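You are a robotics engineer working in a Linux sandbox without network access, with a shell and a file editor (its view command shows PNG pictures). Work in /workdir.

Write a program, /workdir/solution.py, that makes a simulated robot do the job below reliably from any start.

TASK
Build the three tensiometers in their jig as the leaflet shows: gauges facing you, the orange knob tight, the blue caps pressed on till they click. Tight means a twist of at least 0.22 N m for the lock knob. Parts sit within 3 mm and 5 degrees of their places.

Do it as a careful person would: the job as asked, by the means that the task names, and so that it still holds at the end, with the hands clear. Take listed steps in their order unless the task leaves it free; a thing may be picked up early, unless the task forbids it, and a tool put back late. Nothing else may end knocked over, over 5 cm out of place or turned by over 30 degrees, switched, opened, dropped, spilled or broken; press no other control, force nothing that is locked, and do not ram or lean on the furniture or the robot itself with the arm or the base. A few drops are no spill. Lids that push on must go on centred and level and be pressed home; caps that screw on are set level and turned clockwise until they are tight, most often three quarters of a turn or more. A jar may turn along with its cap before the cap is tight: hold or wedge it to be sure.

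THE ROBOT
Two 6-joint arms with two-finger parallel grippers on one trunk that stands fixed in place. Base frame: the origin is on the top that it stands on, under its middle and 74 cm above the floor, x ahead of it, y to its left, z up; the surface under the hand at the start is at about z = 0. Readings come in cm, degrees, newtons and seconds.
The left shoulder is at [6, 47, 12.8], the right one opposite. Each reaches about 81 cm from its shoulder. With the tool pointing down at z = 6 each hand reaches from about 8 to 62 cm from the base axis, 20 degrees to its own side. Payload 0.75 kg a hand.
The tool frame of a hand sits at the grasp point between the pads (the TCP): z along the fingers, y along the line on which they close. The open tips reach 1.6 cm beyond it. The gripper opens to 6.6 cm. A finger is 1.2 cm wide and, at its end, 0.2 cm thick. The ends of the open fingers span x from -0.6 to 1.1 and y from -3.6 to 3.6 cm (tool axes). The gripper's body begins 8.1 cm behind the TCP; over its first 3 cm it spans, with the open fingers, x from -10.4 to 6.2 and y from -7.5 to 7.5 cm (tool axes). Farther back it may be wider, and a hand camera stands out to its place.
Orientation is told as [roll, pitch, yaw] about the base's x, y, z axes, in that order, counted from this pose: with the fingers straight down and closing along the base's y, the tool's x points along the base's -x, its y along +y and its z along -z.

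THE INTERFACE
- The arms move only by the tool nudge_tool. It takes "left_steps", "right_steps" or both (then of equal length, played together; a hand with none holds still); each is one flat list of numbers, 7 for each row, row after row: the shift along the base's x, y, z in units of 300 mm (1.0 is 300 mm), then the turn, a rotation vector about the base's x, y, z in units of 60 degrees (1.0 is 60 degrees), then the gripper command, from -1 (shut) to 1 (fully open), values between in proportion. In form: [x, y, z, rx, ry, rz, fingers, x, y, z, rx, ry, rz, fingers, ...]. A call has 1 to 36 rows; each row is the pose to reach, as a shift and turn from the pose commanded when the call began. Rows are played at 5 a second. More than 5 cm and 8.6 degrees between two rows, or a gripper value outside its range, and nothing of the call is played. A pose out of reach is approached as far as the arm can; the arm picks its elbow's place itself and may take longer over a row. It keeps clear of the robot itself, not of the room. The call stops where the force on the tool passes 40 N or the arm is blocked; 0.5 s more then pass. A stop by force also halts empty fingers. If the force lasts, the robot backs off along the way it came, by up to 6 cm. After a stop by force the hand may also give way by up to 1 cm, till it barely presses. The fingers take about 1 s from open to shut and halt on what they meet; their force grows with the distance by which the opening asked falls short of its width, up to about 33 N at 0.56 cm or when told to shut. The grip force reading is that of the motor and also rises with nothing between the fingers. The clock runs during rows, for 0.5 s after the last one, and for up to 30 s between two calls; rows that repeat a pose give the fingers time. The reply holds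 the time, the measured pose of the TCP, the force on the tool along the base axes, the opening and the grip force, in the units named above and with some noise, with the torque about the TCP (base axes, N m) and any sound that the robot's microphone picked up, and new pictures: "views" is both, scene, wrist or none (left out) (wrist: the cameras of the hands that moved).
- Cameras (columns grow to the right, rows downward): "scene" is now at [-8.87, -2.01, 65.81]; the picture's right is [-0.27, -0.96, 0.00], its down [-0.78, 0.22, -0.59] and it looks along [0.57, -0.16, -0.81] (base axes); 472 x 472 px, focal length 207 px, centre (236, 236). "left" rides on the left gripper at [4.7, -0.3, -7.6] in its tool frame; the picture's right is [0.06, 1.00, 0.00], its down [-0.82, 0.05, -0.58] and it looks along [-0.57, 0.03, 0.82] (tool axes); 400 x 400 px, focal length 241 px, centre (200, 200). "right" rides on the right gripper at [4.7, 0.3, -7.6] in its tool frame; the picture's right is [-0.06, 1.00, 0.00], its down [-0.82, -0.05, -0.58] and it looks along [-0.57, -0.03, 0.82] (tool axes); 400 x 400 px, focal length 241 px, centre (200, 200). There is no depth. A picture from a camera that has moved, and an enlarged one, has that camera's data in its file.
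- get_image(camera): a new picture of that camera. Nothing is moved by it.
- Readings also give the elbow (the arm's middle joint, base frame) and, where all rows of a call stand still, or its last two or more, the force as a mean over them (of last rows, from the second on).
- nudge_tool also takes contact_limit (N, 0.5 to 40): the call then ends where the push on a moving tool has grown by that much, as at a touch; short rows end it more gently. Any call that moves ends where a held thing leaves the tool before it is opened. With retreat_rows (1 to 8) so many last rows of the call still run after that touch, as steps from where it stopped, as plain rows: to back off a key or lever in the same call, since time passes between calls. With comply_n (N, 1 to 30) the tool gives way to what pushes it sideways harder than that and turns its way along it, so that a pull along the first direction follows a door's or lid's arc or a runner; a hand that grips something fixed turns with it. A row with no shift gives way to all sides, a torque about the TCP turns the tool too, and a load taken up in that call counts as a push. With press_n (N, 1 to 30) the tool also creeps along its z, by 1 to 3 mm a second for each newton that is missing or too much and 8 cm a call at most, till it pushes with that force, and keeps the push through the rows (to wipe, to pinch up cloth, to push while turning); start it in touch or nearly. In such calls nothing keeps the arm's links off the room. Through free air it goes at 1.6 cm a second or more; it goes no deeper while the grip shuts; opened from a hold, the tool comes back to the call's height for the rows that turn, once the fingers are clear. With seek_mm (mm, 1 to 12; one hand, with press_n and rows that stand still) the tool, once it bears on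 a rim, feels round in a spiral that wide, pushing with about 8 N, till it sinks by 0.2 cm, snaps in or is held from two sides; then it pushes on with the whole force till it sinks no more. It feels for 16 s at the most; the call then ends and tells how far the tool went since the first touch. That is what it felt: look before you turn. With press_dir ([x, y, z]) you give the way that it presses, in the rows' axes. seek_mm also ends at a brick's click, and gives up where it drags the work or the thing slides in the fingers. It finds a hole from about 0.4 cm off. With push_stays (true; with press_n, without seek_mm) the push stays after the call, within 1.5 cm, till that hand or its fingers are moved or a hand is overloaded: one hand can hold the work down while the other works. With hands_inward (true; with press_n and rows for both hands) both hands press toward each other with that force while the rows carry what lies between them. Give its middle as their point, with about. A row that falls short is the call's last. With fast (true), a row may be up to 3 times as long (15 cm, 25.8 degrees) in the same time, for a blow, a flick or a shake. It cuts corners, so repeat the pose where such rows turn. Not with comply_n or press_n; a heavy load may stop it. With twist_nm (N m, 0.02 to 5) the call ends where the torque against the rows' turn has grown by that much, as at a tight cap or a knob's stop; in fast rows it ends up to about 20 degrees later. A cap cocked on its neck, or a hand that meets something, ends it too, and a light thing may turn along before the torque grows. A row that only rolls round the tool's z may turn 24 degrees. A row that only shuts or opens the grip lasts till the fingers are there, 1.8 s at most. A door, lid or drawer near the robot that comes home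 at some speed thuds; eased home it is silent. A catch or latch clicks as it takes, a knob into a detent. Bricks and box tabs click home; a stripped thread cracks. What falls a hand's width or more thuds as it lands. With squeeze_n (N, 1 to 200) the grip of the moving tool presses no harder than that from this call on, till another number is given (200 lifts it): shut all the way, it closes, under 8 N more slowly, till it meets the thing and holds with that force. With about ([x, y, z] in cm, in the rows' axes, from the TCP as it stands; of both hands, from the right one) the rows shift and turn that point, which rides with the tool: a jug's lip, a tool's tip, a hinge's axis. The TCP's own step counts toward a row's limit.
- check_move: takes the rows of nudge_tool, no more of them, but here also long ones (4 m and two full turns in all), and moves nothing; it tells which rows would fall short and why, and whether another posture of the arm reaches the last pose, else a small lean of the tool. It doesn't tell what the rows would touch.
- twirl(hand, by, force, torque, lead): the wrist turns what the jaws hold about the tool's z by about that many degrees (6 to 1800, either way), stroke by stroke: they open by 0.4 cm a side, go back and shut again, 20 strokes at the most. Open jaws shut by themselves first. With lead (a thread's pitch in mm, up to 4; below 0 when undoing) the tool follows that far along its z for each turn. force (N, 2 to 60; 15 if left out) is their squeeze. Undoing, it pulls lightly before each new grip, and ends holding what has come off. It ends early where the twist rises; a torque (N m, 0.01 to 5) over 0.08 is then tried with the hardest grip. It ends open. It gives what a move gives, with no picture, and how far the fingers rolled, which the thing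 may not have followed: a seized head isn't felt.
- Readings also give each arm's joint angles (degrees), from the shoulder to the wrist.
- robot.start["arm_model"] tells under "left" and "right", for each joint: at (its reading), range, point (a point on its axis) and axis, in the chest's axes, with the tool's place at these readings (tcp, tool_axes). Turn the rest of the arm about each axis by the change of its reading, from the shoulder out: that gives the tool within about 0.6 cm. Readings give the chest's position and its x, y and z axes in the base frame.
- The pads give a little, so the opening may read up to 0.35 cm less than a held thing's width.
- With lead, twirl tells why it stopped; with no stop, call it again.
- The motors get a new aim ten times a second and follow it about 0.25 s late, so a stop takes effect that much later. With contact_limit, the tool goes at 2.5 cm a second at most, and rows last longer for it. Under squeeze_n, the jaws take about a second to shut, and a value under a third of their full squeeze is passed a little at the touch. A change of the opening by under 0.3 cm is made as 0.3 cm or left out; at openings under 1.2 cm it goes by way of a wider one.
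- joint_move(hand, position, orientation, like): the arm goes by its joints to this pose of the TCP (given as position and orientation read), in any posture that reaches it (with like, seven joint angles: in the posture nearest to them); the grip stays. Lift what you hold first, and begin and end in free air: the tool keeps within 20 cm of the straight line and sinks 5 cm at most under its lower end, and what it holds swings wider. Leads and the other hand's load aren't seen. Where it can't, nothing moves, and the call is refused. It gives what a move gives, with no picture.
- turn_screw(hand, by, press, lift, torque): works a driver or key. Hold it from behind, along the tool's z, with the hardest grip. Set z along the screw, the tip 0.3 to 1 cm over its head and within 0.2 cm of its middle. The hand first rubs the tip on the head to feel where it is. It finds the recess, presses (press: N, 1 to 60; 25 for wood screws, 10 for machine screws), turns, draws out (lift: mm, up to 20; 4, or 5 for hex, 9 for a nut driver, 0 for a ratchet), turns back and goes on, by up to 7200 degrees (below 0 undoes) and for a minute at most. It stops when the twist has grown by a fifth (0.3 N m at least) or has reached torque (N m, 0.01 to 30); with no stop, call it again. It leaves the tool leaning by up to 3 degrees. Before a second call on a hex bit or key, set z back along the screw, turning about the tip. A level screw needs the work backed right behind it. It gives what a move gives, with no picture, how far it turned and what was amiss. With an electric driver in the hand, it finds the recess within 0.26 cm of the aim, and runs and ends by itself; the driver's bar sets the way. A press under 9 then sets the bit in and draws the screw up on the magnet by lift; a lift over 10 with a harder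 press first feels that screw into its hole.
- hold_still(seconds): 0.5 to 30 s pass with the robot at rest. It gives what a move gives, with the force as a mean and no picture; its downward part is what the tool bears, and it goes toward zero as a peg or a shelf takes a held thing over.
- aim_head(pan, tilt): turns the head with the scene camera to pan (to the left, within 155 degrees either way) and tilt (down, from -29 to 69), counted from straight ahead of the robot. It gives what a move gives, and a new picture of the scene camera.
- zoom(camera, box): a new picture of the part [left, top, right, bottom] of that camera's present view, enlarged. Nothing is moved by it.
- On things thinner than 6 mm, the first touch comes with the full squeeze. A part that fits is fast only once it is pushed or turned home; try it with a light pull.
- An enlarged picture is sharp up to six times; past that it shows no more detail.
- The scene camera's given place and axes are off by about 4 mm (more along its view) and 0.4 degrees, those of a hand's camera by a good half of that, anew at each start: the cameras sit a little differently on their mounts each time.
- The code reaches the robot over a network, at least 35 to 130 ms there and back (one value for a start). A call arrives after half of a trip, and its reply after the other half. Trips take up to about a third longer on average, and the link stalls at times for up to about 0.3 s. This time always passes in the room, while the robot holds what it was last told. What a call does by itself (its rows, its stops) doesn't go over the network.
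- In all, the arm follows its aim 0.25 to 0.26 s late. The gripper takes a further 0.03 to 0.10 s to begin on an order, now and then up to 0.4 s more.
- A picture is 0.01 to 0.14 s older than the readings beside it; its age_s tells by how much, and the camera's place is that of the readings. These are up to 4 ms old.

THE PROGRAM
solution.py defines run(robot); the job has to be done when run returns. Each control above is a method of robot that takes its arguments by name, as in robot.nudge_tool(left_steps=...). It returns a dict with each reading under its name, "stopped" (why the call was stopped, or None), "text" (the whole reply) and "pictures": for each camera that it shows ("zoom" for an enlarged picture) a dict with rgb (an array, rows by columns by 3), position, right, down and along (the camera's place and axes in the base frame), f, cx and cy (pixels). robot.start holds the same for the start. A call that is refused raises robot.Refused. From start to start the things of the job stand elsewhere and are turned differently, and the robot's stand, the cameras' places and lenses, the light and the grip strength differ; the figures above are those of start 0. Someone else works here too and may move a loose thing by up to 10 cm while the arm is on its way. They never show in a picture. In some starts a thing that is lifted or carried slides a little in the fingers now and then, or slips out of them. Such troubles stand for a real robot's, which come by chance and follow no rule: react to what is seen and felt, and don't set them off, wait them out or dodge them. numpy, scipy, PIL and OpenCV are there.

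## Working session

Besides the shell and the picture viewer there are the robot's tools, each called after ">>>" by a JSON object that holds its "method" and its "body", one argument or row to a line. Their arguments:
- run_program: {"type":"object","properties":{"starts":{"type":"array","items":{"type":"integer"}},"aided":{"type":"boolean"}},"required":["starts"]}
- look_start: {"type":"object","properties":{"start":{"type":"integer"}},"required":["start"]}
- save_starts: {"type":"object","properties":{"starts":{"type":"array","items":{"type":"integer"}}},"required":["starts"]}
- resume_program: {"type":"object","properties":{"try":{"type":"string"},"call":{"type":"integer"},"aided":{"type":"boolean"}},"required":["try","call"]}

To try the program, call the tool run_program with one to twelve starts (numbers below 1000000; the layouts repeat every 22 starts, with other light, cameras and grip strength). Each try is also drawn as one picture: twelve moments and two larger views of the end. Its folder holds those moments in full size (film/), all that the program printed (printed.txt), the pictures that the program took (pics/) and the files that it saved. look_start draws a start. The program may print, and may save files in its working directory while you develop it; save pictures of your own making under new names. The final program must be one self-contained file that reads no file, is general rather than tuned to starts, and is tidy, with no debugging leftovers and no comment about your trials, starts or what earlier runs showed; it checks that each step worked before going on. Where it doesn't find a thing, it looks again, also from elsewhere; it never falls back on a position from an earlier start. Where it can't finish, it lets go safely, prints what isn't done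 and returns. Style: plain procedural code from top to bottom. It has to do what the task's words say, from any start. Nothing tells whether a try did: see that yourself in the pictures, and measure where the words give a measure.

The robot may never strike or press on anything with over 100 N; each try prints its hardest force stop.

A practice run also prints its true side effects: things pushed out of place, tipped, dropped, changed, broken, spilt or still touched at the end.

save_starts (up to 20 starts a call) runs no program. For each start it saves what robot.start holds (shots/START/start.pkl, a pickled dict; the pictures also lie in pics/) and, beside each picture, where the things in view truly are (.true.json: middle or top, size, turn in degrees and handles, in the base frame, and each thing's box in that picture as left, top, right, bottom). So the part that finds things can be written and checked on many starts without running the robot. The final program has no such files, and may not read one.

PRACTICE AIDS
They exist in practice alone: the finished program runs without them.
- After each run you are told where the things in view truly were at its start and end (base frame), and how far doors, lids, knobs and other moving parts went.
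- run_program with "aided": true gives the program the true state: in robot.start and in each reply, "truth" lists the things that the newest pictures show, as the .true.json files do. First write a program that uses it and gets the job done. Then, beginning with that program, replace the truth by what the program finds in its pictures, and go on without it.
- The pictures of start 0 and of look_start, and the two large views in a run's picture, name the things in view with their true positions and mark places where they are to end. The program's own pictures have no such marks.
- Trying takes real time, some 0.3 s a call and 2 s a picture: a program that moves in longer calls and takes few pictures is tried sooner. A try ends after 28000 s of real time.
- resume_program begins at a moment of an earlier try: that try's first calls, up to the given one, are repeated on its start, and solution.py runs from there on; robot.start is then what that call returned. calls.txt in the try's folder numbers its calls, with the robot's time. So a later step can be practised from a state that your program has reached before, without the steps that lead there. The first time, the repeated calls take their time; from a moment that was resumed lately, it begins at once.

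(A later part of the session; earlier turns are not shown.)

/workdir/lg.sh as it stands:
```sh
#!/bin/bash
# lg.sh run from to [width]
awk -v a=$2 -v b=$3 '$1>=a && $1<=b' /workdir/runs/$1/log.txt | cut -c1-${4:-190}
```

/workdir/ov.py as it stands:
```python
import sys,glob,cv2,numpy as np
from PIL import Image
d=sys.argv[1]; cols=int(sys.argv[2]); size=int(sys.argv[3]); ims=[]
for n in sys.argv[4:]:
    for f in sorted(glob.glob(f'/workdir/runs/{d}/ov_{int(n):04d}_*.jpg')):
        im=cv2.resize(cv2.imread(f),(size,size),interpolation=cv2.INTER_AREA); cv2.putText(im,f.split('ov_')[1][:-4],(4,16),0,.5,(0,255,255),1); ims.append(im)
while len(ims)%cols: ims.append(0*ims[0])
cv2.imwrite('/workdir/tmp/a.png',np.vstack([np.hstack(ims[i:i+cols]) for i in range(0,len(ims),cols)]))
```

```bash
cd /workdir; for r in 037_start25 037_start29 037_start31; do echo == $r; grep -E "DROP|FIT|STOPPED|ADOPT|PLAN" runs/$r/log.txt | grep -v "torque" | cut -c1-170 | awk 'NR>6' | head -48; done
```

```text
== 037_start25
7 ADOPT cap 1 True [ 19.28 -35.15  -0.  ] tilt 0 yaw 0 fit 0.89 col 1.00
7 ADOPT cap 2 True [ 25.74 -40.44  -0.  ] tilt 0 yaw -0 fit 0.87 col 1.00
34 PLAN tip 0 left at [14.5  24.19  1.57] tilt 0 (head -66 lean 15 z 6.8) (head -75 lean 15 z 6.9) spin 0 w 2.20
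67 FIT tip 0 True [ 0.05 -0.04 -0.04 -0.05 -0.13  0.42] t 121.90
67 PLAN tip 1 left at [15.4  18.06  1.58] tilt 0 (head -156 lean 30 z 6.8) (head -60 lean 30 z 6.9) spin 0 w 2.20
93 FIT tip 1 True [ 0.05  0.01 -0.05 -0.01 -0.06 -0.  ] t 161.80
93 PLAN tip 2 right at [16.25 11.83  1.57] tilt 0 (head 113 lean 45 z 6.8) (head -30 lean 45 z 6.8) spin 0 w 2.20
120 FIT tip 2 True [ 0.07 -0.01 -0.02  0.05 -0.16 -0.2 ] t 210.70
120 PLAN red shaft left at [23.58 19.22  1.57] tilt 0 (head -171 lean 30 z 8.7) (head -60 lean 30 z 13.7) spin 0 w 2.20
146 FIT red shaft True [-0.02  0.02  0.02 -0.2  -0.27 -0.5 ] t 255.80
146 PLAN yellow shaft right at [24.57 13.04  1.55] tilt 0 (head 69 lean 30 z 6.9) (head 45 lean 30 z 11.9) spin 0 w 2.20
182 FIT yellow shaft True [-0.   -0.02  0.02  0.08 -0.24  0.18] t 313.60
182 PLAN green shaft left at [22.58 25.3   1.55] tilt 0 (head -156 lean 57 z 12.6) (head -60 lean 57 z 17.6) spin 0 w 2.20
192 DROP green shaft 0.59 [34.39  7.01 16.48]
202 ADOPT green shaft True [34.4   5.24  2.82] tilt 90 yaw 1 fit 0.90 col 0.99
202 PLAN green shaft left at [34.4   5.24  2.82] tilt 90 (head 87 lean 34 z 3.3) (head -75 lean 57 z 17.6) spin 0 w 2.20
372 ADOPT green shaft True [34.26  4.91  2.81] tilt 90 yaw 79 fit 0.91 col 0.98
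372 PLAN green shaft right at [34.26  4.91  2.81] tilt 90 (head -99 lean 37 z 3.3) (head 165 lean 68 z 13.4) spin 0 w 2.20
384 STOPPED stopped in row 4 (right hand): the force on the tool passed its limit at 41 N (the readings are from after the stop); the commanded pose is now the measured o
388 PLAN green shaft left at [34.13  5.01  2.74] tilt 90 (head 87 lean 34 z 3.2) (head -60 lean 57 z 17.5) spin 0 w 2.20
405 PLAN green shaft left at [34.01  4.96  2.73] tilt 90 (head 86 lean 34 z 3.5) (head -60 lean 57 z 17.7) spin 0 w 2.20
541 ADOPT green shaft True [33.87  4.51  2.79] tilt 90 yaw -0 fit 0.80 col 1.00
541 PLAN green shaft right at [33.87  4.51  2.79] tilt 90 (head -101 lean 37 z 3.4) (head 150 lean 68 z 13.4) spin 0 w 2.20
584 FIT green shaft True [-0.04  0.03  0.17 -0.09 -0.05  0.19] t 927.80
584 PLAN bar right at [ 16.28 -15.47  -0.01] tilt 0 (head 91 lean 0 z 2.0) (head 90 lean -0 z 12.6) spin 0 w 4.00
594 ADOPT bar True [ 20.58 -10.1   -0.01] tilt 1 yaw 1 fit 0.87 col 0.92
594 PLAN bar right at [ 20.58 -10.1   -0.01] tilt 1 (head -88 lean 9 z 2.0) (head 90 lean 9 z 12.5) spin 0 w 4.00
604 STOPPED stopped in row 4 (right hand): the force on the tool passed its limit at 40 N (the readings are from after the stop); the commanded pose is now the measured o
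611 ADOPT bar True [ 20.47 -10.26   0.35] tilt 5 yaw 1 fit 0.89 col 0.94
611 PLAN bar right at [ 20.47 -10.26   0.35] tilt 5 (head 91 lean 5 z 2.4) (head 90 lean -0 z 12.6) spin 0 w 4.00
628 PLAN bar right at [ 20.59 -10.08   0.01] tilt 2 (head 92 lean 9 z 2.1) (head -90 lean 9 z 12.6) spin 0 w 4.00
645 PLAN bar right at [ 20.6  -10.08  -0.01] tilt 2 (head 91 lean 2 z 2.0) (head 90 lean -0 z 12.6) spin 0 w 4.00
804 FIT bar True [-0.12 -0.03  0.05 -0.13 -0.08 -0.03] t 1233.70
806 PLAN knob right at [ 25.7  -49.32  -0.  ] tilt 0 (head -15 lean 0 z 2.4) (head 60 lean -0 z 14.1) spin 0 w 2.90
824 PLAN knob right at [ 25.83 -49.34   0.  ] tilt 0 (head -33 lean 0 z 2.4) (head 75 lean -0 z 14.1) spin 0 w 2.90
840 DROP knob 0.78 [ 35.92 -28.59  12.13]
897 PLAN knob none
903 PLAN knob right at [ 31.31 -36.73   0.42] tilt 45 (head -119 lean 2 z 2.3) (head -0 lean 45 z 14.1) spin 0 w 2.90
909 PLAN knob right at [ 31.34 -36.76   0.36] tilt 45 (head -103 lean 31 z 2.0) (head 45 lean 15 z 14.2) spin 0 w 2.90
917 PLAN knob right at [ 31.3  -36.72   0.46] tilt 46 (head -116 lean 46 z 1.9) (head -60 lean -0 z 14.1) spin 0 w 2.90
925 PLAN knob right at [ 31.5  -36.66   0.88] tilt 52 (head -131 lean 37 z 2.3) (head -90 lean 15 z 14.2) spin 0 w 2.90
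942 PLAN knob right at [ 31.51 -36.66   0.79] tilt 50 (head -115 lean 35 z 2.3) (head 105 lean 15 z 14.2) spin 0 w 2.90
953 STOPPED stopped in row 5 (right hand): the force on the tool passed its limit at 40 N (the readings are from after the stop); the commanded pose is now the measured o
953 FIT knob False [   1.11  -11.21  -10.93   49.94   29.85 -108.26] t 1558.70
953 PLAN knob right at [ 31.53 -36.67   0.8 ] tilt 49 (head -116 lean 34 z 2.3) (head 45 lean 15 z 14.2) spin 0 w 2.90
970 PLAN knob right at [ 31.5  -36.64   0.78] tilt 49 (head -113 lean 34 z 2.3) (head 45 lean 15 z 14.2) spin 0 w 2.90
981 STOPPED stopped in row 4 (right hand): the force on the tool passed its limit at 43 N (the readings are from after the stop); the commanded pose is now the measured o
990 STOPPED stopped in row 4 (right hand): the force on the tool passed its limit at 46 N (the readings are from after the stop); the commanded pose is now the measured o
== 037_start29
6 ADOPT cap 1 True [ 23.34 -50.02  -0.  ] tilt 0 yaw -0 fit 0.85 col 1.00
6 ADOPT cap 2 True [ 16.79 -36.35  -0.  ] tilt 0 yaw 0 fit 0.78 col 1.00
33 PLAN tip 0 right at [13.72  6.33  1.57] tilt 0 (head 122 lean 30 z 6.8) (head 15 lean 30 z 6.9) spin 0 w 2.20
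61 FIT tip 0 True [-0.01  0.01 -0.04  0.08 -0.08  1.41] t 116.60
61 PLAN tip 1 right at [15.51  0.31  1.6 ] tilt 0 (head 93 lean 30 z 6.9) (head 61 lean 30 z 6.9) spin 0 w 2.20
97 FIT tip 1 True [ 0.09  0.07 -0.07  0.29 -0.02 -0.09] t 166.30
97 PLAN tip 2 right at [17.48 -5.54  1.6 ] tilt 1 (head 78 lean 16 z 6.9) (head -14 lean 15 z 6.9) spin 0 w 2.20
123 FIT tip 2 True [ 0.01  0.   -0.06  0.1  -0.01  0.09] t 202.80
123 PLAN red shaft right at [23.53  2.91  1.62] tilt 0 (head 108 lean 30 z 8.8) (head 46 lean 30 z 13.7) spin 0 w 2.20
149 FIT red shaft True [ 0.03 -0.03  0.    0.01  0.13  2.14] t 242.00
149 PLAN yellow shaft right at [25.46 -3.15  1.6 ] tilt 0 (head 48 lean 30 z 7.0) (head 31 lean 30 z 11.9) spin 0 w 2.20
158 DROP yellow shaft 0.71 [ 36.22 -26.72  18.54]
168 ADOPT yellow shaft True [33.08 -5.19  1.14] tilt 89 yaw -34 fit 0.86 col 1.00
168 PLAN yellow shaft right at [33.08 -5.19  1.14] tilt 89 (head 60 lean 24 z 2.1) (head -14 lean 68 z 11.7) spin 0 w 2.20
321 ADOPT yellow shaft True [33.13 -5.4   1.15] tilt 89 yaw 139 fit 0.85 col 1.00
321 PLAN yellow shaft right at [33.13 -5.4   1.15] tilt 89 (head 60 lean 23 z 2.1) (head 106 lean 68 z 13.5) spin 0 w 2.20
451 PLAN yellow shaft right at [ 28.36 -13.85   1.1 ] tilt 89 (head 61 lean 21 z 1.8) (head 1 lean 68 z 13.4) spin 0 w 2.20
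586 PLAN yellow shaft right at [ 28.18 -13.77   1.06] tilt 90 (head 62 lean 22 z 2.0) (head -14 lean 68 z 13.5) spin 0 w 2.20
722 ADOPT yellow shaft True [32.72 -5.5   1.17] tilt 89 yaw 143 fit 0.85 col 1.00
722 PLAN yellow shaft right at [32.72 -5.5   1.17] tilt 89 (head 59 lean 24 z 2.1) (head 106 lean 68 z 13.5) spin 0 w 2.20
843 PLAN yellow shaft right at [ 28.32 -13.99   1.12] tilt 89 (head 61 lean 22 z 2.1) (head 136 lean 68 z 13.4) spin 0 w 2.20
967 PLAN yellow shaft right at [ 28.34 -14.09   1.1 ] tilt 89 (head 60 lean 21 z 2.1) (head 106 lean 68 z 13.3) spin 0 w 2.20
1107 FIT yellow shaft False [ -7.68  12.81  -5.16 -91.43   5.83 -37.79] t 1436.40
1107 PLAN yellow shaft right at [ 28.45 -14.13   1.09] tilt 89 (head 60 lean 22 z 2.1) (head 136 lean 68 z 13.3) spin 0 w 2.20
1288 PLAN yellow shaft right at [ 28.44 -14.27   1.1 ] tilt 89 (head 62 lean 21 z 2.1) (head 136 lean 68 z 13.2) spin 0 w 2.20
1497 ADOPT yellow shaft True [34.22 -7.42  1.13] tilt 90 yaw 140 fit 0.92 col 1.00
1497 PLAN yellow shaft right at [34.22 -7.42  1.13] tilt 90 (head -141 lean 22 z 2.1) (head 106 lean 68 z 15.2) spin 0 w 2.20
1664 PLAN yellow shaft right at [34.2  -7.29  1.17] tilt 91 (head -140 lean 23 z 1.9) (head 136 lean 68 z 15.2) spin 0 w 2.20
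1874 PLAN yellow shaft right at [33.98 -7.43  1.27] tilt 92 (head -143 lean 21 z 2.4) RELAY [33.32 -4.    1.1 ] (head -0 lean 20 z 2.3) spin 0 w 2.20
1899 ADOPT yellow shaft True [33.   -4.17  1.28] tilt 91 yaw -78 fit 0.98 col 1.00
1899 PLAN yellow shaft right at [33.   -4.17  1.28] tilt 91 (head 179 lean 22 z 1.9) (head 106 lean 68 z 15.0) spin 0 w 2.20
2112 PLAN yellow shaft right at [42.64 -4.31  1.11] tilt 90 (head 179 lean 33 z 1.8) (head 61 lean 57 z 13.2) spin 0 w 2.20
2262 PLAN yellow shaft right at [42.71 -4.93  1.07] tilt 90 (head -179 lean 33 z 1.8) (head 91 lean 57 z 15.2) spin 0 w 2.20
2468 FIT yellow shaft False [  6.52  21.94  -4.96 -66.95 -72.45  71.09] t 3027.00
== 037_start31
7 ADOPT cap 1 True [ 12.94 -36.4   -0.  ] tilt 0 yaw -0 fit 0.80 col 1.00
7 ADOPT cap 2 True [  8.43 -34.96  -0.  ] tilt 0 yaw -1 fit 0.78 col 1.00
34 PLAN tip 0 right at [26.1  18.    1.58] tilt 0 (head 86 lean 45 z 6.8) (head 150 lean 45 z 6.8) spin 0 w 2.20
61 FIT tip 0 True [ 0.04 -0.01 -0.03  0.06  0.35 -0.25] t 119.50
61 PLAN tip 1 right at [25.57 11.82  1.59] tilt 0 (head 71 lean 30 z 6.8) (head 15 lean 30 z 6.9) spin 0 w 2.20
94 FIT tip 1 True [ 0.06  0.   -0.02 -0.1  -0.13  0.85] t 169.00
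94 PLAN tip 2 right at [25.28  5.46  1.59] tilt 0 (head 72 lean 30 z 6.8) (head 0 lean 30 z 6.9) spin 0 w 2.20
125 FIT tip 2 True [ 0.06  0.02 -0.03  0.03 -0.11  0.49] t 214.00
125 PLAN red shaft left at [34.06 11.21  1.59] tilt 0 (head -3 lean 45 z 6.9) (head -75 lean 45 z 11.9) spin 0 w 2.20
161 FIT red shaft True [-0.01  0.06  0.02 -0.13 -0.    1.67] t 268.10
161 PLAN yellow shaft right at [33.82  4.83  1.58] tilt 0 (head 57 lean 30 z 6.9) (head 45 lean 30 z 11.9) spin 0 w 2.20
188 FIT yellow shaft True [-0.02 -0.03  0.    0.03 -0.03 -2.05] t 317.30
188 PLAN green shaft right at [34.39 17.33  1.6 ] tilt 0 (head 86 lean 57 z 6.8) (head 165 lean 57 z 11.8) spin 0 w 2.20
215 FIT green shaft True [-0.01  0.01 -0.02  0.15  0.24 -0.93] t 362.90
215 PLAN bar right at [ 20.28 -22.59  -0.01] tilt 0 (head 91 lean -0 z 2.0) (head 90 lean -0 z 12.5) spin 0 w 4.00
224 DROP bar 0.53 [ 19.91 -23.18  15.7 ]
234 PLAN bar right at [ 20.2  -23.21   0.03] tilt 0 (head 95 lean 0 z 2.1) (head -90 lean -0 z 12.5) spin 0 w 4.00
285 FIT bar True [ 0.09 -0.   -0.01  0.   -0.    0.01] t 470.80
285 PLAN knob right at [ 19.72 -63.68   0.  ] tilt 0 (head -44 lean -0 z 2.4) (head 60 lean -0 z 14.1) spin 0 w 2.90
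318 FIT knob True [-0.02 -0.05  0.61  0.41 -0.11 -0.26] t 522.50
456 PLAN head 0 right at [ 37.17 -46.78   1.58] tilt 0 (head 8 lean 15 z 5.9) (head 0 lean 15 z 16.9) spin 0 w 3.00
479 FIT head 0 True [-0.1  -0.06 -0.01  0.35 -3.22  0.22] t 952.00
479 PLAN head 1 right at [ 36.41 -53.79   1.56] tilt 0 (head -15 lean 15 z 5.9) (head 0 lean 15 z 18.8) spin 0 w 3.00
489 DROP head 1 0.39 [ 35.72 -53.65  19.33]
499 ADOPT head 1 True [ 36.34 -53.73   2.03] tilt 21 yaw -16 fit 0.84 col 0.88
499 PLAN head 1 right at [ 36.34 -53.73   2.03] tilt 21 (head -16 lean 21 z 6.2) (head 0 lean -0 z 18.8) spin 0 w 3.00
528 FIT head 1 True [-0.08 -0.01  0.02  0.22 -2.76  0.08] t 1053.40
528 PLAN head 2 right at [ 35.59 -60.75   1.55] tilt 0 (head 0 lean 15 z 5.9) (head 0 lean 15 z 20.8) spin 0 w 3.00
552 FIT head 2 True [-0.16 -0.03  0.01  0.43 -2.93 -0.07] t 1090.30
562 PLAN cap 0 right at [ 18.9  -57.02  -0.  ] tilt 0 (head -31 lean -0 z 2.1) (head 15 lean -0 z 19.2) spin 0 w 2.40
594 FIT cap 0 True [ 0.01  0.01  0.05  0.72 -3.89 -0.8 ] t 1144.70
596 PLAN cap 1 right at [ 13.42 -36.52  -0.  ] tilt 0 (head 60 lean 15 z 2.0) (head 15 lean 15 z 21.0) spin 0 w 2.40
621 PLAN cap 1 right at [ 13.22 -27.84   0.15] tilt 1 (head 120 lean 1 z 2.3) (head 30 lean -0 z 21.2) spin 0 w 2.40
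650 FIT cap 1 True [-0.02  0.02  0.05 -0.07 -3.84  0.78] t 1233.90
653 PLAN cap 2 right at [  8.88 -35.11  -0.  ] tilt 0 (head 74 lean 15 z 2.0) (head 15 lean 15 z 23.0) spin 0 w 2.40
667 PLAN cap 2 right at [  8.86 -35.06   0.01] tilt 0 (head 66 lean 30 z 1.9) (head 150 lean 30 z 22.9) spin 0 w 2.40
686 PLAN cap 2 right at [  8.89 -35.09   0.04] tilt 1 (head 82 lean 16 z 2.3) (head 15 lean 15 z 23.0) spin 0 w 2.40
697 DROP cap 2 0.41 [ 11.36 -32.92  16.47]
737 FIT cap 2 False [ -30.75   29.49 -220.97    0.      0.     -0.36] t 1363.60
774 PLAN cap 2 none
811 PLAN cap 2 none
848 FIT cap 2 False [ -30.75   29.49 -220.98    0.      0.     -0.36] t 1563.60
```

```bash
cd /workdir && ./lg.sh 037_start31 596 697 200 | cut -c1-200
```

```text
596   text: every row is in reach
596 PLAN cap 1 right at [ 13.42 -36.52  -0.  ] tilt 0 (head 60 lean 15 z 2.0) (head 15 lean 15 z 21.0) spin 0 w 2.40
597 fingers right 4.20 4.19 0.10
598 travel right True t 1155.20 q [ 56.  -9. 137.   0.  68.  -4.] miss [ 0.19  0.16 -0.13]
599 look right cap 1 + 0.78,1.00 d0.08 
600   move r  miss [ 0.12  0.06 -0.13] 0.4deg push None F [1.1, 1.4, 2.7]  gap 4.19
601 look right cap 1 + 0.80,1.00 d0.04 
602   move r  miss [0.12 0.07 0.01] 0.1deg push None F [1.3, 1.4, 3.0]  gap 4.19
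603   move r  miss [ 0.05  0.11 -0.02] 0.2deg push None F [1.5, 2.3, -2.0]  gap 4.19
604   move r  miss [0.01 0.03 0.06] 0.2deg push None F [2.4, 3.5, -1.8]  gap 4.19
605 fingers right 0 2.26 32.80
605 TAKE ['cap 1'] True
606   move r  miss [-0.11 -0.28 -0.09] 0.5deg push 0.00 F [0.2, -1.5, -3.9] h -16.52 gap 2.26
606 LIFT ['cap 1'] True
607   text: right hand out of reach, approached as far as the arm can: row 2 (row 2: the arm would meet the robot's body; short by 1.8 cm and 0.0 degrees)
607 travel right False t 1164.80 q [ 54. -13. 137.   1.  72.  -1.] miss [-17.69 -14.69 -18.23]
607 INSERT ['cap 1'] False
608 fingers right 0 2.26 33.60
609   text: every row is in reach
610   text: every row is in reach
611 travel right True t 1175.30 q [ 70.   4. 123.   0.  69.  -4.] miss [0.09 0.1  0.26]
612 look right cap 1 + 0.60,1.00 d0.10 
613   move r  miss [0.17 0.31 0.24] 0.6deg push 0.00 F [0.9, 1.0, 2.5] h -18.67 gap 2.26
614 fingers right 4.20 4.16 0.20
615   move r  miss [-0.04  0.06  0.22] 0.5deg push None F [1.7, -0.3, -3.5]  gap 4.16
616 look right cap 1 + 0.88,1.00 d0.24 
616 LAY_DOWN ['cap 1'] None
617 travel right True t 1186.80 q [  0. -19.  96.   1.  95.   1.] miss [-0.31  0.35  0.03]
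620 LOCATE ['cap 1'] True
621   text: every row is in reach
621 PLAN cap 1 right at [ 13.22 -27.84   0.15] tilt 1 (head 120 lean 1 z 2.3) (head 30 lean -0 z 21.2) spin 0 w 2.40
622 fingers right 4.20 4.16 0.00
623 travel right True t 1199.10 q [ 69.  -7. 133.   2.  55. -51.] miss [0.14 0.27 0.15]
624 look right cap 1 + 0.74,1.00 d0.11 
625   move r  miss [0.12 0.13 0.03] 0.3deg push None F [0.8, 1.4, 3.5]  gap 4.16
626 look right cap 1 + 0.65,1.00 d0.07 
627   move r  miss [0.12 0.05 0.  ] 0.1deg push None F [1.2, 1.5, 3.0]  gap 4.16
628   move r  miss [ 0.07 -0.03  0.03] 0.1deg push None F [1.7, 4.6, -1.7]  gap 4.16
629 fingers right 0 2.26 32.70
629 TAKE ['cap 1'] True
630   move r  miss [-0.02 -0.08 -0.12] 0.2deg push 0.00 F [0.4, -0.5, -3.1] h -16.52 gap 2.26
630 LIFT ['cap 1'] True
631 travel right True t 1212.20 q [44. 10. 76.  1. 95. 15.] miss [-0.09 -0.18 -0.02]
632 look right jig + 0.78,1.00 d0.08 | head 1 + 0.79,0.94 d0.03 | cap 1 + 0.63,0.97 d0.22 
633 look scene jig + 0.83,0.98 d0.04 | head 1 + 0.82,0.98 d0.03 | cap 1 + 0.90,0.91 d0.03 
634   move r  miss [0.02 0.1  0.14] 0.3deg push None F [1.1, 0.5, 3.4] h 1.99 gap 2.26
635 look right jig + 0.81,0.97 d0.06 | head 1 + 0.82,0.96 d0.03 | cap 1 + 0.66,1.00 d0.01 
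636   move r  miss [0.02 0.04 0.06] 0.3deg push None F [5.2, 5.1, 2.5] h 1.31 gap 2.26
636 LINE_UP ['cap 1'] True
637   move r  miss [-0.02 -0.01  0.05] 0.2deg push 0.00 F [0.7, 1.1, 2.8] h 1.00 gap 2.26
638   move r  miss [-0.    0.02  0.07] 0.3deg push 0.00 F [0.3, 0.5, 3.1] h 0.73 gap 2.26
639   move r  miss [0.02 0.01 0.07] 0.3deg push 0.00 F [0.4, 0.4, 3.7] h 0.45 gap 2.26
640   move r  miss [0.12 0.06 0.24] 0.5deg push 0.00 F [1.4, 1.8, 6.0] h 0.09 gap 2.26
641   move r  miss [0.11 0.19 0.42] 0.8deg push 0.00 F [2.4, 1.5, 10.3] h 0.07 gap 2.26
642   move r  miss [0.09 0.09 0.41] 0.6deg push 2.50 F [0.6, 0.6, 10.0] h 0.06 gap 2.26
643   move r  miss [0.1  0.13 0.4 ] 0.7deg push 5.83 F [2.5, 3.5, 14.2] h 0.05 gap 2.26
644   move r  miss [0.15 0.09 0.39] 0.8deg push 10.28 F [1.0, 1.4, 15.2] h 0.04 gap 2.26
645   text: heard: snap
645   move r  miss [0.13 0.03 0.28] 0.6deg push 16.20 F [1.3, -0.5, 15.9] h -0.07 gap 2.26
646 LOWER ['cap 1'] -0.07
647 fingers right 4.20 4.16 0.00
648   move r  miss [-0.11 -0.11 -0.06] 0.5deg push None F [-0.2, -0.2, -3.4]  gap 4.16
648 INSERT ['cap 1'] True
649 look right jig + 0.80,0.98 d0.05 | cap 1 + 0.79,0.78 d0.18 
650 look scene jig + 0.84,0.97 d0.01 | cap 1 + 0.86,1.00 d0.02 
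650 CHECK ['right', 'cap 1'] True
650 FIT cap 1 True [-0.02  0.02  0.05 -0.07 -3.84  0.78] t 1233.90
650 PRESS_HOME ['cap 1'] True
650 CHECKPOINT cap 2 650
651   text: right hand would fall short: row 1, 2, 3 (row 1: joint 6 at its end (1 is at the shoulder); short by 3.0 cm and 18.0 degrees; another posture of the arm reaches the last pose)
652   text: right hand would fall short: row 1, 2, 3 (row 1: joint 6 at its end (1 is at the shoulder); short by 2.7 cm and 16.0 degrees; another posture of the arm reaches the last pose)
653   text: every row is in reach
653 PLAN cap 2 right at [  8.88 -35.11  -0.  ] tilt 0 (head 74 lean 15 z 2.0) (head 15 lean 15 z 23.0) spin 0 w 2.40
654 fingers right 4.20 4.16 0.10
655 travel right True t 1242.90 q [ 74. -11. 139.   2.  69.   0.] miss [0.09 0.09 0.02]
656 look right cap 2 + 0.74,1.00 d0.16 
657   move r  miss [0.1  0.07 0.2 ] 1.2deg push None F [0.1, 1.9, 2.1]  gap 4.16
658 look right cap 2 + 0.77,1.00 d0.04 
659   text: right hand out of reach, approached as far as the arm can: row 1 (row 1: the arm would meet the robot's body; short by 0.4 cm and 1.0 degrees)
659   move r FAILED miss [0.1  0.05 1.67] 1.2deg push None F [-0.1, 0.2, 2.3]  gap 4.16
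659 TAKE ['cap 2'] False
660 travel right True t 1250.30 q [ -1. -19.  96.   1.  95.   0.] miss [-0.21  0.02 -0.44]
663 LOCATE ['cap 2'] True
664   text: every row is in reach
665   text: right hand would fall short: row 3 (row 3: the arm would meet the robot's body; short by 1.4 cm and 0.0 degrees; no clear posture reaches the last pose from here; it does with the tool tur
666   text: every row is in reach
667   text: every row is in reach
667 PLAN cap 2 right at [  8.86 -35.06   0.01] tilt 0 (head 66 lean 30 z 1.9) (head 150 lean 30 z 22.9) spin 0 w 2.40
668 fingers right 4.20 4.16 0.10
669   text: right hand out of reach, approached as far as the arm can: row 18 (row 18: the arm would meet the robot's body; short by 1.0 cm and 0.0 degrees)
669 travel right False t 1259.70 q [ 70.  -3. 128.   4.  87.   4.] miss [0.02 0.01 4.06]
669 TAKE ['cap 2'] False
670 travel right True t 1263.80 q [ -1. -19.  96.   1.  96.  -1.] miss [-0.4  -0.13 -0.18]
673 FIND_AGAIN ['cap 2'] False
674 fingers right 6.60 6.55 0.10
675 travel right True t 1270.50 q [ 75. -41. 133.   1.  90. -17.] miss [-0.12  0.12 -0.11]
675 TAKE_VANTAGE ['right'] True
676 TURNS_UP_AT ['cap 2'] True
676 LOCATE ['cap 2'] True
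677   text: right hand would fall short: row 1, 2, 3 (row 1: joint 6 at its end (1 is at the shoulder); short by 0.8 cm and 18.0 degrees; another posture of the arm reaches the last pose)
678   text: right hand would fall short: row 2, 3 (row 2: the arm would meet the robot's body; short by 4.9 cm and 0.0 degrees; no clear posture reaches the last pose from here)
679   text: right hand would fall short: row 2, 3 (row 2: the arm would meet the robot's body; short by 3.9 cm and 0.0 degrees; no clear posture reaches the last pose from here)
680   text: right hand would fall short: row 2, 3 (row 2: the arm would meet the robot's body; short by 4.3 cm and 0.0 degrees; no clear posture reaches the last pose from here)
681   text: right hand would fall short: row 2, 3 (row 2: the arm would meet the robot's body; short by 3.7 cm and 0.0 degrees; no clear posture reaches the last pose from here)
682   text: right hand would fall short: row 1, 2, 3 (row 1: joint 6 at its end (1 is at the shoulder); short by 0.7 cm and 16.0 degrees; another posture of the arm reaches the last pose)
683   text: right hand would fall short: row 2, 3 (row 2: the arm would meet the robot's body; short by 4.8 cm and 0.0 degrees; no clear posture reaches the last pose from here; it does with the tool 
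684   text: right hand would fall short: row 2, 3 (row 2: the arm would meet the robot's body; short by 4.8 cm and 0.0 degrees; no clear posture reaches the last pose from here; it does with the tool 
685   text: every row is in reach
686   text: right hand would fall short: row 2, 3 (row 2: the arm would meet the robot's body; short by 4.4 cm and 0.0 degrees; another posture of the arm reaches the last pose)
686 PLAN cap 2 right at [  8.89 -35.09   0.04] tilt 1 (head 82 lean 16 z 2.3) (head 15 lean 15 z 23.0) spin 0 w 2.40
687 fingers right 4.20 4.16 0.00
688 travel right True t 1279.10 q [ 70. -10. 139.   5.  69. -13.] miss [ 0.01  0.02 -0.22]
689 look right cap 2 + 0.72,1.00 d0.08 
690   move r  miss [-0.05  0.1  -0.09] 0.4deg push None F [0.8, 0.6, 0.8]  gap 4.16
691 look right cap 2 + 0.74,1.00 d0.03 
692   move r  miss [-0.03  0.11 -0.02] 0.1deg push None F [0.2, 1.7, 2.7]  gap 4.16
693   move r  miss [0.13 0.06 0.09] 0.5deg push None F [0.6, 4.3, -0.1]  gap 4.16
694   move r  miss [-0.01 -0.04 -0.01] 0.2deg push None F [1.8, 0.9, 2.6]  gap 4.16
695 fingers right 0 2.31 33.00
695 TAKE ['cap 2'] True
696   move r  miss [-0.03 -0.18 -0.05] 0.3deg push 0.00 F [0.4, 0.5, -4.1] h -18.30 gap 2.31
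696 LIFT ['cap 2'] True
697 travel right True t 1290.20 q [ 63. -16. 115.   5.  99.  -8.] miss [-19.54  -3.12  -8.16]
697 DROP cap 2 0.41 [ 11.36 -32.92  16.47]
```

```bash
cd /workdir && ./lg.sh 037_start29 168 215 200 | cut -c1-180; python3 ov.py 037_start29 3 420 171 173 178 179 181 198
```

```text
168 SIGHT right camera yellow shaft 76 2.10 [33.1 -5.2  1.2] t89 y-39; 2.10 [33.  -5.2  1.2] t88 y137; 2.07 [33.1 -5.2  1.2] t89 y138;
168 ADOPT yellow shaft True [33.08 -5.19  1.14] tilt 89 yaw -34 fit 0.86 col 1.00
168 FIND_AGAIN ['yellow shaft'] True
168 LOCATE ['yellow shaft'] True
168 PLAN yellow shaft right at [33.08 -5.19  1.14] tilt 89 (head 60 lean 24 z 2.1) (head -14 lean 68 z 11.7) spin 0 w 2.20
169 fingers right 4.00 4.00 0.20
170 travel right True t 296.20 q [ 59.  52.  53.  -7. 100.  -1.] miss [ 0.05 -0.03  0.02]
171 look right yellow shaft + 0.91,0.97 d0.09 
172   move r  miss [ 0.12 -0.1   0.15] 0.2deg push None F [1.0, 0.0, 2.6]  gap 4.00
173 look right yellow shaft + 0.91,0.95 d0.02 
174   move r  miss [-0.01 -0.    0.22] 0.4deg push None F [0.6, 4.4, 9.5]  gap 4.00
175   move r  miss [-0.01 -0.    0.22] 0.4deg push None F [1.9, 6.2, 8.8]  gap 4.00
176   move r  miss [-0.01 -0.    0.22] 0.3deg push None F [-1.5, 0.3, 9.2]  gap 4.03
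177   move r  miss [-0.01 -0.    0.22] 0.3deg push None F [-1.8, -0.8, 11.1]  gap 4.03
178   move r  miss [-0.02 -0.    0.22] 0.3deg push None F [-1.6, 0.0, 11.0]  gap 4.03
179   move r  miss [-0.02 -0.01  0.22] 0.2deg push None F [-0.6, 4.2, 13.9]  gap 4.00
180   move r  miss [-0.01  0.03  0.22] 0.3deg push None F [-3.7, -2.9, 12.1]  gap 4.03
181   move r  miss [-0.    0.05  0.21] 0.3deg push None F [-6.3, -6.5, 10.7]  gap 4.03
182 fingers right 0 2.09 21.90
182 TAKE ['yellow shaft'] True
183   move r  miss [ 0.04 -0.06 -0.99] 0.8deg push 0.00 F [-0.6, 0.1, -4.3] h -3.01 gap 2.09
183 LIFT ['yellow shaft'] True
185 travel right True t 318.90 q [ 64.  10. 122. -77.  70. 126.] miss [ 0.    0.02 -1.01]
186 look right jig ? | tip 1 ? | yellow shaft + 0.93,0.95 d0.17 
187 look scene jig + 0.78,1.00 d0.03 | tip 1 ? | yellow shaft ? 
188   move r  miss [-0.08 -0.03 -0.4 ] 1.2deg push None F [-0.8, -2.2, 0.6] h 2.00 gap 2.09
189   move r  miss [ 0.08  0.02 -0.11] 0.1deg push None F [1.4, -0.2, -2.9] h 2.29 gap 2.09
190 look right jig ? | tip 1 + 0.61,1.00 d0.13 | yellow shaft + 0.95,0.93 d0.01 
191   move r  miss [-0.03 -0.14 -0.11] 0.3deg push None F [1.1, 0.6, 2.6] h 1.69 gap 2.09
192   move r  miss [-0.05 -0.12 -0.12] 0.5deg push None F [-1.5, -5.1, 1.3] h 1.68 gap 2.09
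193   move r  miss [-0.02 -0.01 -0.1 ] 0.5deg push None F [2.2, 3.7, -1.7] h 1.70 gap 2.09
193 LINE_UP ['yellow shaft'] True
194   move r  miss [0.06 0.   0.36] 0.4deg push 0.00 F [1.2, 1.0, 5.0] h 1.71 gap 2.09
195   move r  miss [0.08 0.1  0.29] 0.7deg push 2.50 F [-2.5, 0.3, 9.8] h 1.64 gap 2.07
196   move r  miss [0.09 0.12 0.35] 0.7deg push 5.83 F [-1.7, 0.3, 10.6] h 1.64 gap 2.07
197   move r  miss [0.15 0.15 0.35] 0.5deg push 8.00 F [-1.8, -3.3, 10.4] h 1.64 gap 2.07
198 LOWER ['yellow shaft'] 1.64
199   move r  miss [-0.01 -0.04 -0.1 ] 0.4deg push 0.00 F [-0.1, -0.2, -4.4] h 2.62 gap 2.07
199 LIFT ['yellow shaft'] True
200 look right jig ? | tip 1 + 0.60,1.00 d0.04 | yellow shaft + 0.94,0.94 d0.11 
201 look scene jig + 0.79,1.00 d0.03 | tip 1 ? | yellow shaft ? 
202   move r  miss [0.03 0.07 0.15] 0.3deg push None F [2.2, 3.8, -2.7] h 2.55 gap 2.07
203 look right jig ? | tip 1 + 0.57,1.00 d0.02 | yellow shaft + 0.94,0.93 d0.01 
204   move r  miss [-0.01  0.12 -0.03] 0.3deg push None F [-0.2, 1.4, 2.7] h 1.77 gap 2.07
205   move r  miss [-0.06 -0.02 -0.14] 0.3deg push None F [0.4, 1.1, 1.2] h 1.66 gap 2.07
206   move r  miss [-0.09 -0.1  -0.13] 0.3deg push None F [-1.3, -4.4, 0.2] h 1.67 gap 2.07
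207   move r  miss [-0.08 -0.11 -0.07] 0.2deg push None F [-0.2, -4.2, 0.1] h 1.73 gap 2.07
208   move r  miss [-0.06  0.01 -0.02] 0.1deg push None F [-1.9, -3.8, -0.1] h 1.78 gap 2.07
208 LINE_UP ['yellow shaft'] True
209   move r  miss [0.08 0.19 0.26] 0.4deg push 0.00 F [0.1, 1.1, 4.5] h 1.69 gap 2.07
210   move r  miss [0.14 0.18 0.35] 0.8deg push 2.50 F [0.1, 0.8, 7.0] h 1.69 gap 2.07
211   move r  miss [0.15 0.14 0.33] 0.8deg push 5.83 F [-1.7, -0.3, 8.7] h 1.66 gap 2.07
212   move r  miss [0.15 0.09 0.33] 0.7deg push 8.00 F [-1.0, 0.5, 11.0] h 1.64 gap 2.07
213 LOWER ['yellow shaft'] 1.64
214   move r  miss [ 0.03 -0.02  0.11] 0.2deg push 0.00 F [-0.7, -0.2, -4.7] h 2.82 gap 2.07
214 LIFT ['yellow shaft'] True
215 look right jig ? | tip 1 ? | yellow shaft + 0.93,0.95 d0.03 
```

View /workdir/tmp/a.png

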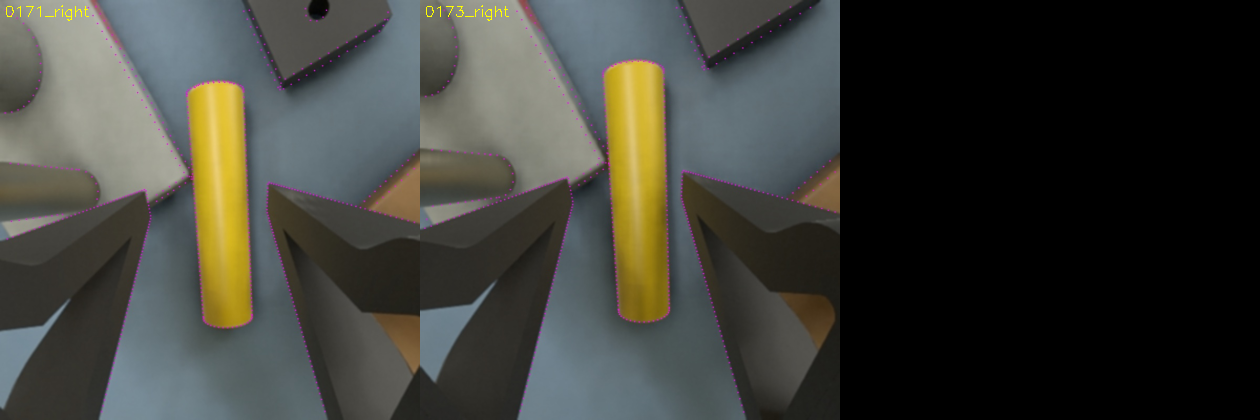

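```bash
cd /workdir && ls runs/037_start29/ov_01[6-9]* runs/037_start29/ov_020*; cat ov.py
```

```text
runs/037_start29/ov_0171_right.jpg
runs/037_start29/ov_0173_right.jpg
runs/037_start29/ov_0186_right.jpg
runs/037_start29/ov_0187_scene.jpg
runs/037_start29/ov_0190_right.jpg
runs/037_start29/ov_0200_right.jpg
runs/037_start29/ov_0201_scene.jpg
runs/037_start29/ov_0203_right.jpg
import sys,glob,cv2,numpy as np
from PIL import Image
d=sys.argv[1]; cols=int(sys.argv[2]); size=int(sys.argv[3]); ims=[]
for n in sys.argv[4:]:
    for f in sorted(glob.glob(f'/workdir/runs/{d}/ov_{int(n):04d}_*.jpg')):
        im=cv2.resize(cv2.imread(f),(size,size),interpolation=cv2.INTER_AREA); cv2.putText(im,f.split('ov_')[1][:-4],(4,16),0,.5,(0,255,255),1); ims.append(im)
while len(ims)%cols: ims.append(0*ims[0])
cv2.imwrite('/workdir/tmp/a.png',np.vstack([np.hstack(ims[i:i+cols]) for i in range(0,len(ims),cols)]))
```

```bash
cd /workdir && python3 ov.py 037_start29 3 420 186 187 190 200 203 215; grep -E "LOWER|look right" runs/037_start29/log.txt | awk '$1>215 && $1<480' | cut -c1-120 | head -50
```

```text
218 look right jig ? | tip 1 + 0.63,1.00 d0.04 | yellow shaft + 0.93,0.93 d0.02 
226 LOWER ['yellow shaft'] 1.67
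228 look right jig ? | tip 1 ? | yellow shaft + 0.94,0.96 d0.02 
231 look right jig ? | tip 1 + 0.56,1.00 d0.02 | yellow shaft + 0.92,0.94 d0.01 
244 LOWER ['yellow shaft'] 1.64
246 look right jig ? | tip 1 ? | yellow shaft + 0.95,0.96 d0.03 
249 look right jig ? | tip 1 + 0.62,1.00 d0.03 | yellow shaft + 0.92,0.94 d0.02 
256 LOWER ['yellow shaft'] 1.68
258 look right jig ? | tip 1 ? | yellow shaft + 0.93,0.96 d0.02 
261 look right jig ? | tip 1 + 0.66,1.00 d0.06 | yellow shaft + 0.94,0.95 d0.01 
273 LOWER ['yellow shaft'] 1.66
275 look right jig ? | tip 1 ? | yellow shaft + 0.94,0.96 d0.02 
278 look right jig ? | tip 1 + 0.58,1.00 d0.02 | yellow shaft + 0.94,0.97 d0.01 
287 LOWER ['yellow shaft'] 1.65
289 look right jig ? | tip 1 ? | yellow shaft + 0.94,0.97 d0.02 
293 look right jig ? | tip 1 + 0.65,1.00 d0.02 | yellow shaft + 0.95,0.96 d0.01 
304 LOWER ['yellow shaft'] 1.67
310 look right yellow shaft + 0.89,0.96 d0.07 
314 look right yellow shaft + 0.93,1.00 d0.27 
324 look right yellow shaft + 0.92,1.00 d0.10 
326 look right yellow shaft + 0.98,1.00 d0.09 
331 look right jig + 0.92,1.00 d0.05 | tip 1 ? | yellow shaft + 0.91,0.92 d0.29 
334 look right jig + 0.98,1.00 d0.02 | tip 1 ? | yellow shaft + 0.94,0.92 d0.05 
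347 LOWER ['yellow shaft'] 1.60
349 look right jig + 0.96,1.00 d0.02 | tip 1 ? | yellow shaft + 0.92,0.91 d0.07 
352 look right jig + 0.96,1.00 d0.01 | tip 1 ? | yellow shaft + 0.94,0.92 d0.02 
361 LOWER ['yellow shaft'] 1.63
363 look right jig + 0.97,1.00 d0.01 | tip 1 ? | yellow shaft + 0.94,0.90 d0.04 
366 look right jig + 0.95,1.00 d0.00 | tip 1 ? | yellow shaft + 0.94,0.92 d0.03 
374 LOWER ['yellow shaft'] 1.65
376 look right jig + 0.98,1.00 d0.01 | tip 1 ? | yellow shaft + 0.94,0.90 d0.03 
379 look right jig + 0.96,1.00 d0.01 | tip 1 ? | yellow shaft + 0.94,0.92 d0.02 
385 LOWER ['yellow shaft'] 1.66
387 look right jig + 0.98,1.00 d0.00 | tip 1 ? | yellow shaft + 0.94,0.89 d0.05 
390 look right jig ? | tip 1 ? | yellow shaft + 0.94,0.92 d0.03 
399 LOWER ['yellow shaft'] 1.63
401 look right jig ? | tip 1 ? | yellow shaft + 0.92,0.91 d0.02 
404 look right jig + 0.96,1.00 d0.02 | tip 1 ? | yellow shaft + 0.93,0.92 d0.01 
412 LOWER ['yellow shaft'] 1.65
414 look right jig + 0.98,1.00 d0.01 | tip 1 ? | yellow shaft + 0.92,0.89 d0.08 
417 look right jig ? | tip 1 ? | yellow shaft + 0.91,0.90 d0.02 
423 LOWER ['yellow shaft'] 1.65
425 look right jig ? | tip 1 ? | yellow shaft + 0.92,0.89 d0.01 
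428 look right jig ? | tip 1 ? | yellow shaft + 0.93,0.91 d0.01 
437 LOWER ['yellow shaft'] 1.66
443 look right yellow shaft + 0.95,0.98 d0.01 
447 look right yellow shaft + 0.94,0.99 d0.31 
454 look right yellow shaft + 0.92,1.00 d0.03 
456 look right yellow shaft + 0.97,1.00 d0.04 
464 look right jig ? | tip 1 ? | yellow shaft + 0.93,0.97 d0.10 
```

View /workdir/tmp/a.png

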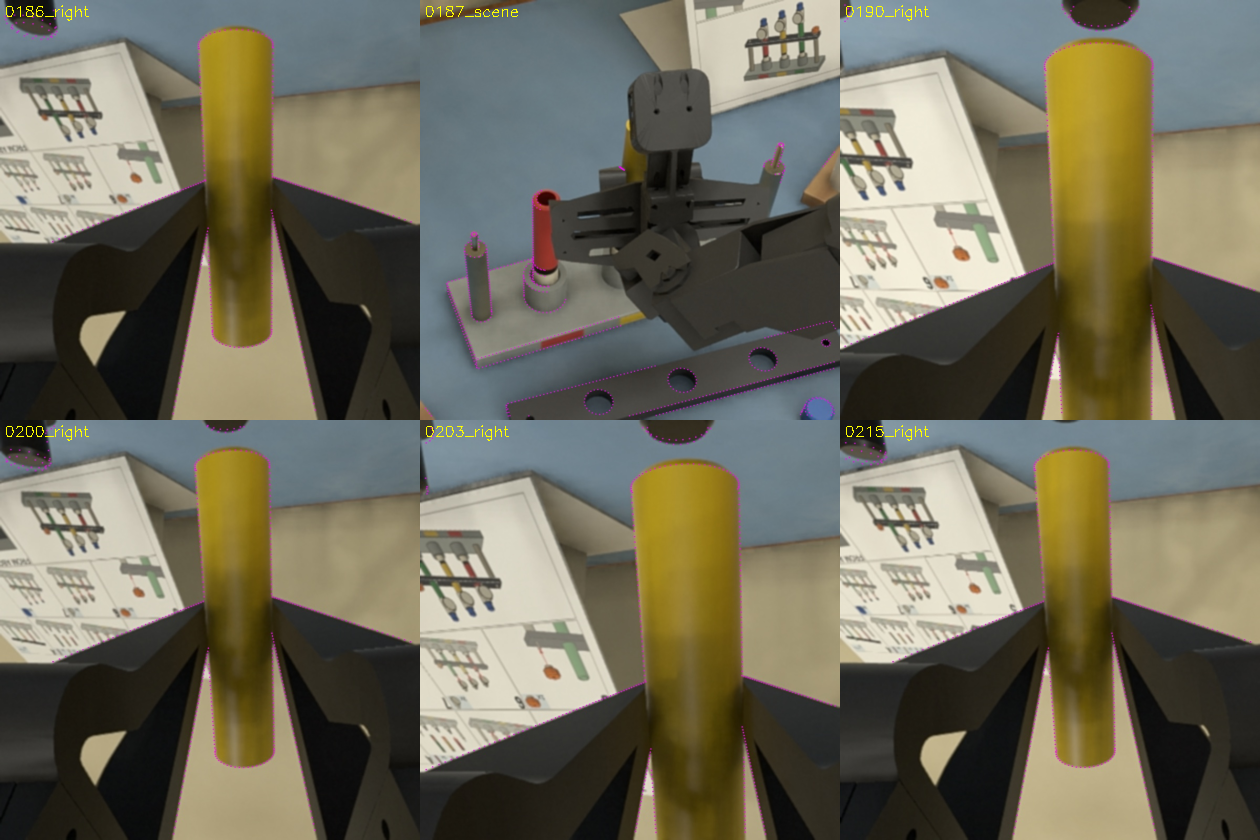

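```bash
cd /workdir && cat > solution.py <<'E'
import numpy as np
def run(robot):
    for cam in ('right','scene'):
        r=robot.get_image(camera=cam)
        for t in r['truth']:
            if 'shaft' in t['name'] or 'tip' in t['name']: print(cam,{k:v for k,v in t.items() if k not in('box',)})
    print(r['text'])
E
```

```text
(no output)
```

>>> {"method": "resume_program", "body": {
  "try": "037_start29",
  "call": 193,
  "aided": true
}}

```text
start 29: the program ran to its end; ended at 325 s after 2 calls; force stops 0; side effects: tens shaft1 is still touched; picture: runs/038_start29/film.png
truly, at the start (base frame, cm): porous tip middle [13.6, 6.2, 4.9], turned -163.0 degrees; tensiometer shaft middle [23.5, 2.7, 5.4], turned -163.0 degrees; gauge head middle [37.8, -52.9, 4.4], turned -42.0 degrees; porous tip middle [15.4, 0.2, 4.9], turned -163.0 degrees; tensiometer shaft middle [25.3, -3.2, 6.4], turned -163.0 degrees; gauge head middle [41.5, -58.4, 4.4], turned -65.0 degrees; porous tip middle [17.2, -5.7, 4.9], turned -163.0 degrees; tensiometer shaft middle [21.7, 8.6, 7.4], turned -163.0 degrees; gauge head middle [45.5, -64.4, 4.4], turned -50.0 degrees; steady bar middle [23.3, -27.5, 0.6], turned -93.0 degrees; filler cap middle [16.6, -36.8, 0.9], turned -155.0 degrees; filler cap middle [23.1, -50.5, 0.9], turned 149.0 degrees; filler cap middle [28.2, -48.7, 0.9], turned 168.0 degrees; lock knob middle [18.0, -58.8, 1.1], turned -179.0 degrees; gauge board middle [41.4, -58.7, 1.5], turned -56.0 degrees
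truly, at the end (base frame, cm): tensiometer shaft middle [35.5, -19.6, 10.4], turned 134.0 degrees; gauge head middle [37.8, -52.9, 4.4], turned -42.0 degrees; porous tip middle [35.5, -27.0, 4.9], turned 166.0 degrees; tensiometer shaft middle [35.4, -26.9, 12.9], turned 106.0 degrees; gauge head middle [41.5, -58.4, 4.4], turned -65.0 degrees; porous tip middle [35.4, -34.5, 4.9], turned 106.0 degrees; tensiometer shaft middle [21.5, 8.2, 7.4], turned -163.0 degrees; gauge head middle [45.5, -64.4, 4.4], turned -50.0 degrees; steady bar middle [23.3, -27.5, 0.6], turned -93.0 degrees; filler cap middle [16.6, -36.8, 0.9], turned -155.0 degrees; filler cap middle [23.1, -50.5, 0.9], turned 149.0 degrees; lock knob middle [18.0, -58.8, 1.1], turned -179.0 degrees; shaft board middle [19.3, 1.0, 1.8], turned -73.0 degrees; gauge board middle [41.4, -58.7, 1.5], turned -56.0 degrees
right {'name': 'porous tip', 'centre': [35.5, -19.5, 4.9], 'size': [2.2, 2.2, 6.5], 'yaw': 89.0, 'tilt': 0, 'foot_top_z': [1.6, 8.1]}
right {'name': 'tensiometer shaft', 'centre': [35.5, -19.6, 10.4], 'size': [2.2, 2.2, 7.5], 'yaw': 134.0, 'tilt': 0, 'foot_top_z': [6.6, 14.1]}
right {'name': 'porous tip', 'centre': [35.5, -27.0, 4.9], 'size': [2.2, 2.2, 6.5], 'yaw': 166.0, 'tilt': 0, 'foot_top_z': [1.6, 8.1]}
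right {'name': 'tensiometer shaft', 'centre': [35.4, -26.9, 12.9], 'size': [2.2, 2.2, 9.5], 'yaw': 106.0, 'tilt': 179, 'foot_top_z': [8.1, 17.6]}
right {'name': 'porous tip', 'centre': [35.4, -34.5, 4.9], 'size': [2.2, 2.2, 6.5], 'yaw': 106.0, 'tilt': 0, 'foot_top_z': [1.6, 8.1]}
right {'name': 'tensiometer shaft', 'centre': [21.5, 8.2, 7.4], 'size': [2.2, 2.2, 11.5], 'yaw': -163.0, 'tilt': 0, 'foot_top_z': [1.6, 13.1]}
right {'name': 'shaft board', 'centre': [19.3, 1.0, 1.8], 'size': [19.0, 15.0, 3.6], 'yaw': -73.0, 'tilt': 0, 'foot_top_z': [0.0, 3.6]}
scene {'name': 'tensiometer shaft', 'centre': [35.5, -19.6, 10.4], 'size': [2.2, 2.2, 7.5], 'yaw': 134.0, 'tilt': 0, 'foot_top_z': [6.6, 14.1]}
scene {'name': 'porous tip', 'centre': [35.5, -27.0, 4.9], 'size': [2.2, 2.2, 6.5], 'yaw': 166.0, 'tilt': 0, 'foot_top_z': [1.6, 8.1]}
scene {'name': 'tensiometer shaft', 'centre': [35.4, -26.9, 12.9], 'size': [2.2, 2.2, 9.5], 'yaw': 106.0, 'tilt': 179, 'foot_top_z': [8.1, 17.6]}
scene {'name': 'porous tip', 'centre': [35.4, -34.5, 4.9], 'size': [2.2, 2.2, 6.5], 'yaw': 106.0, 'tilt': 0, 'foot_top_z': [1.6, 8.1]}
scene {'name': 'tensiometer shaft', 'centre': [21.5, 8.2, 7.4], 'size': [2.2, 2.2, 11.5], 'yaw': -163.0, 'tilt': 0, 'foot_top_z': [1.6, 13.1]}
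scene {'name': 'shaft board', 'centre': [19.3, 1.0, 1.8], 'size': [19.0, 15.0, 3.6], 'yaw': -73.0, 'tilt': 0, 'foot_top_z': [0.0, 3.6]}
taken
```

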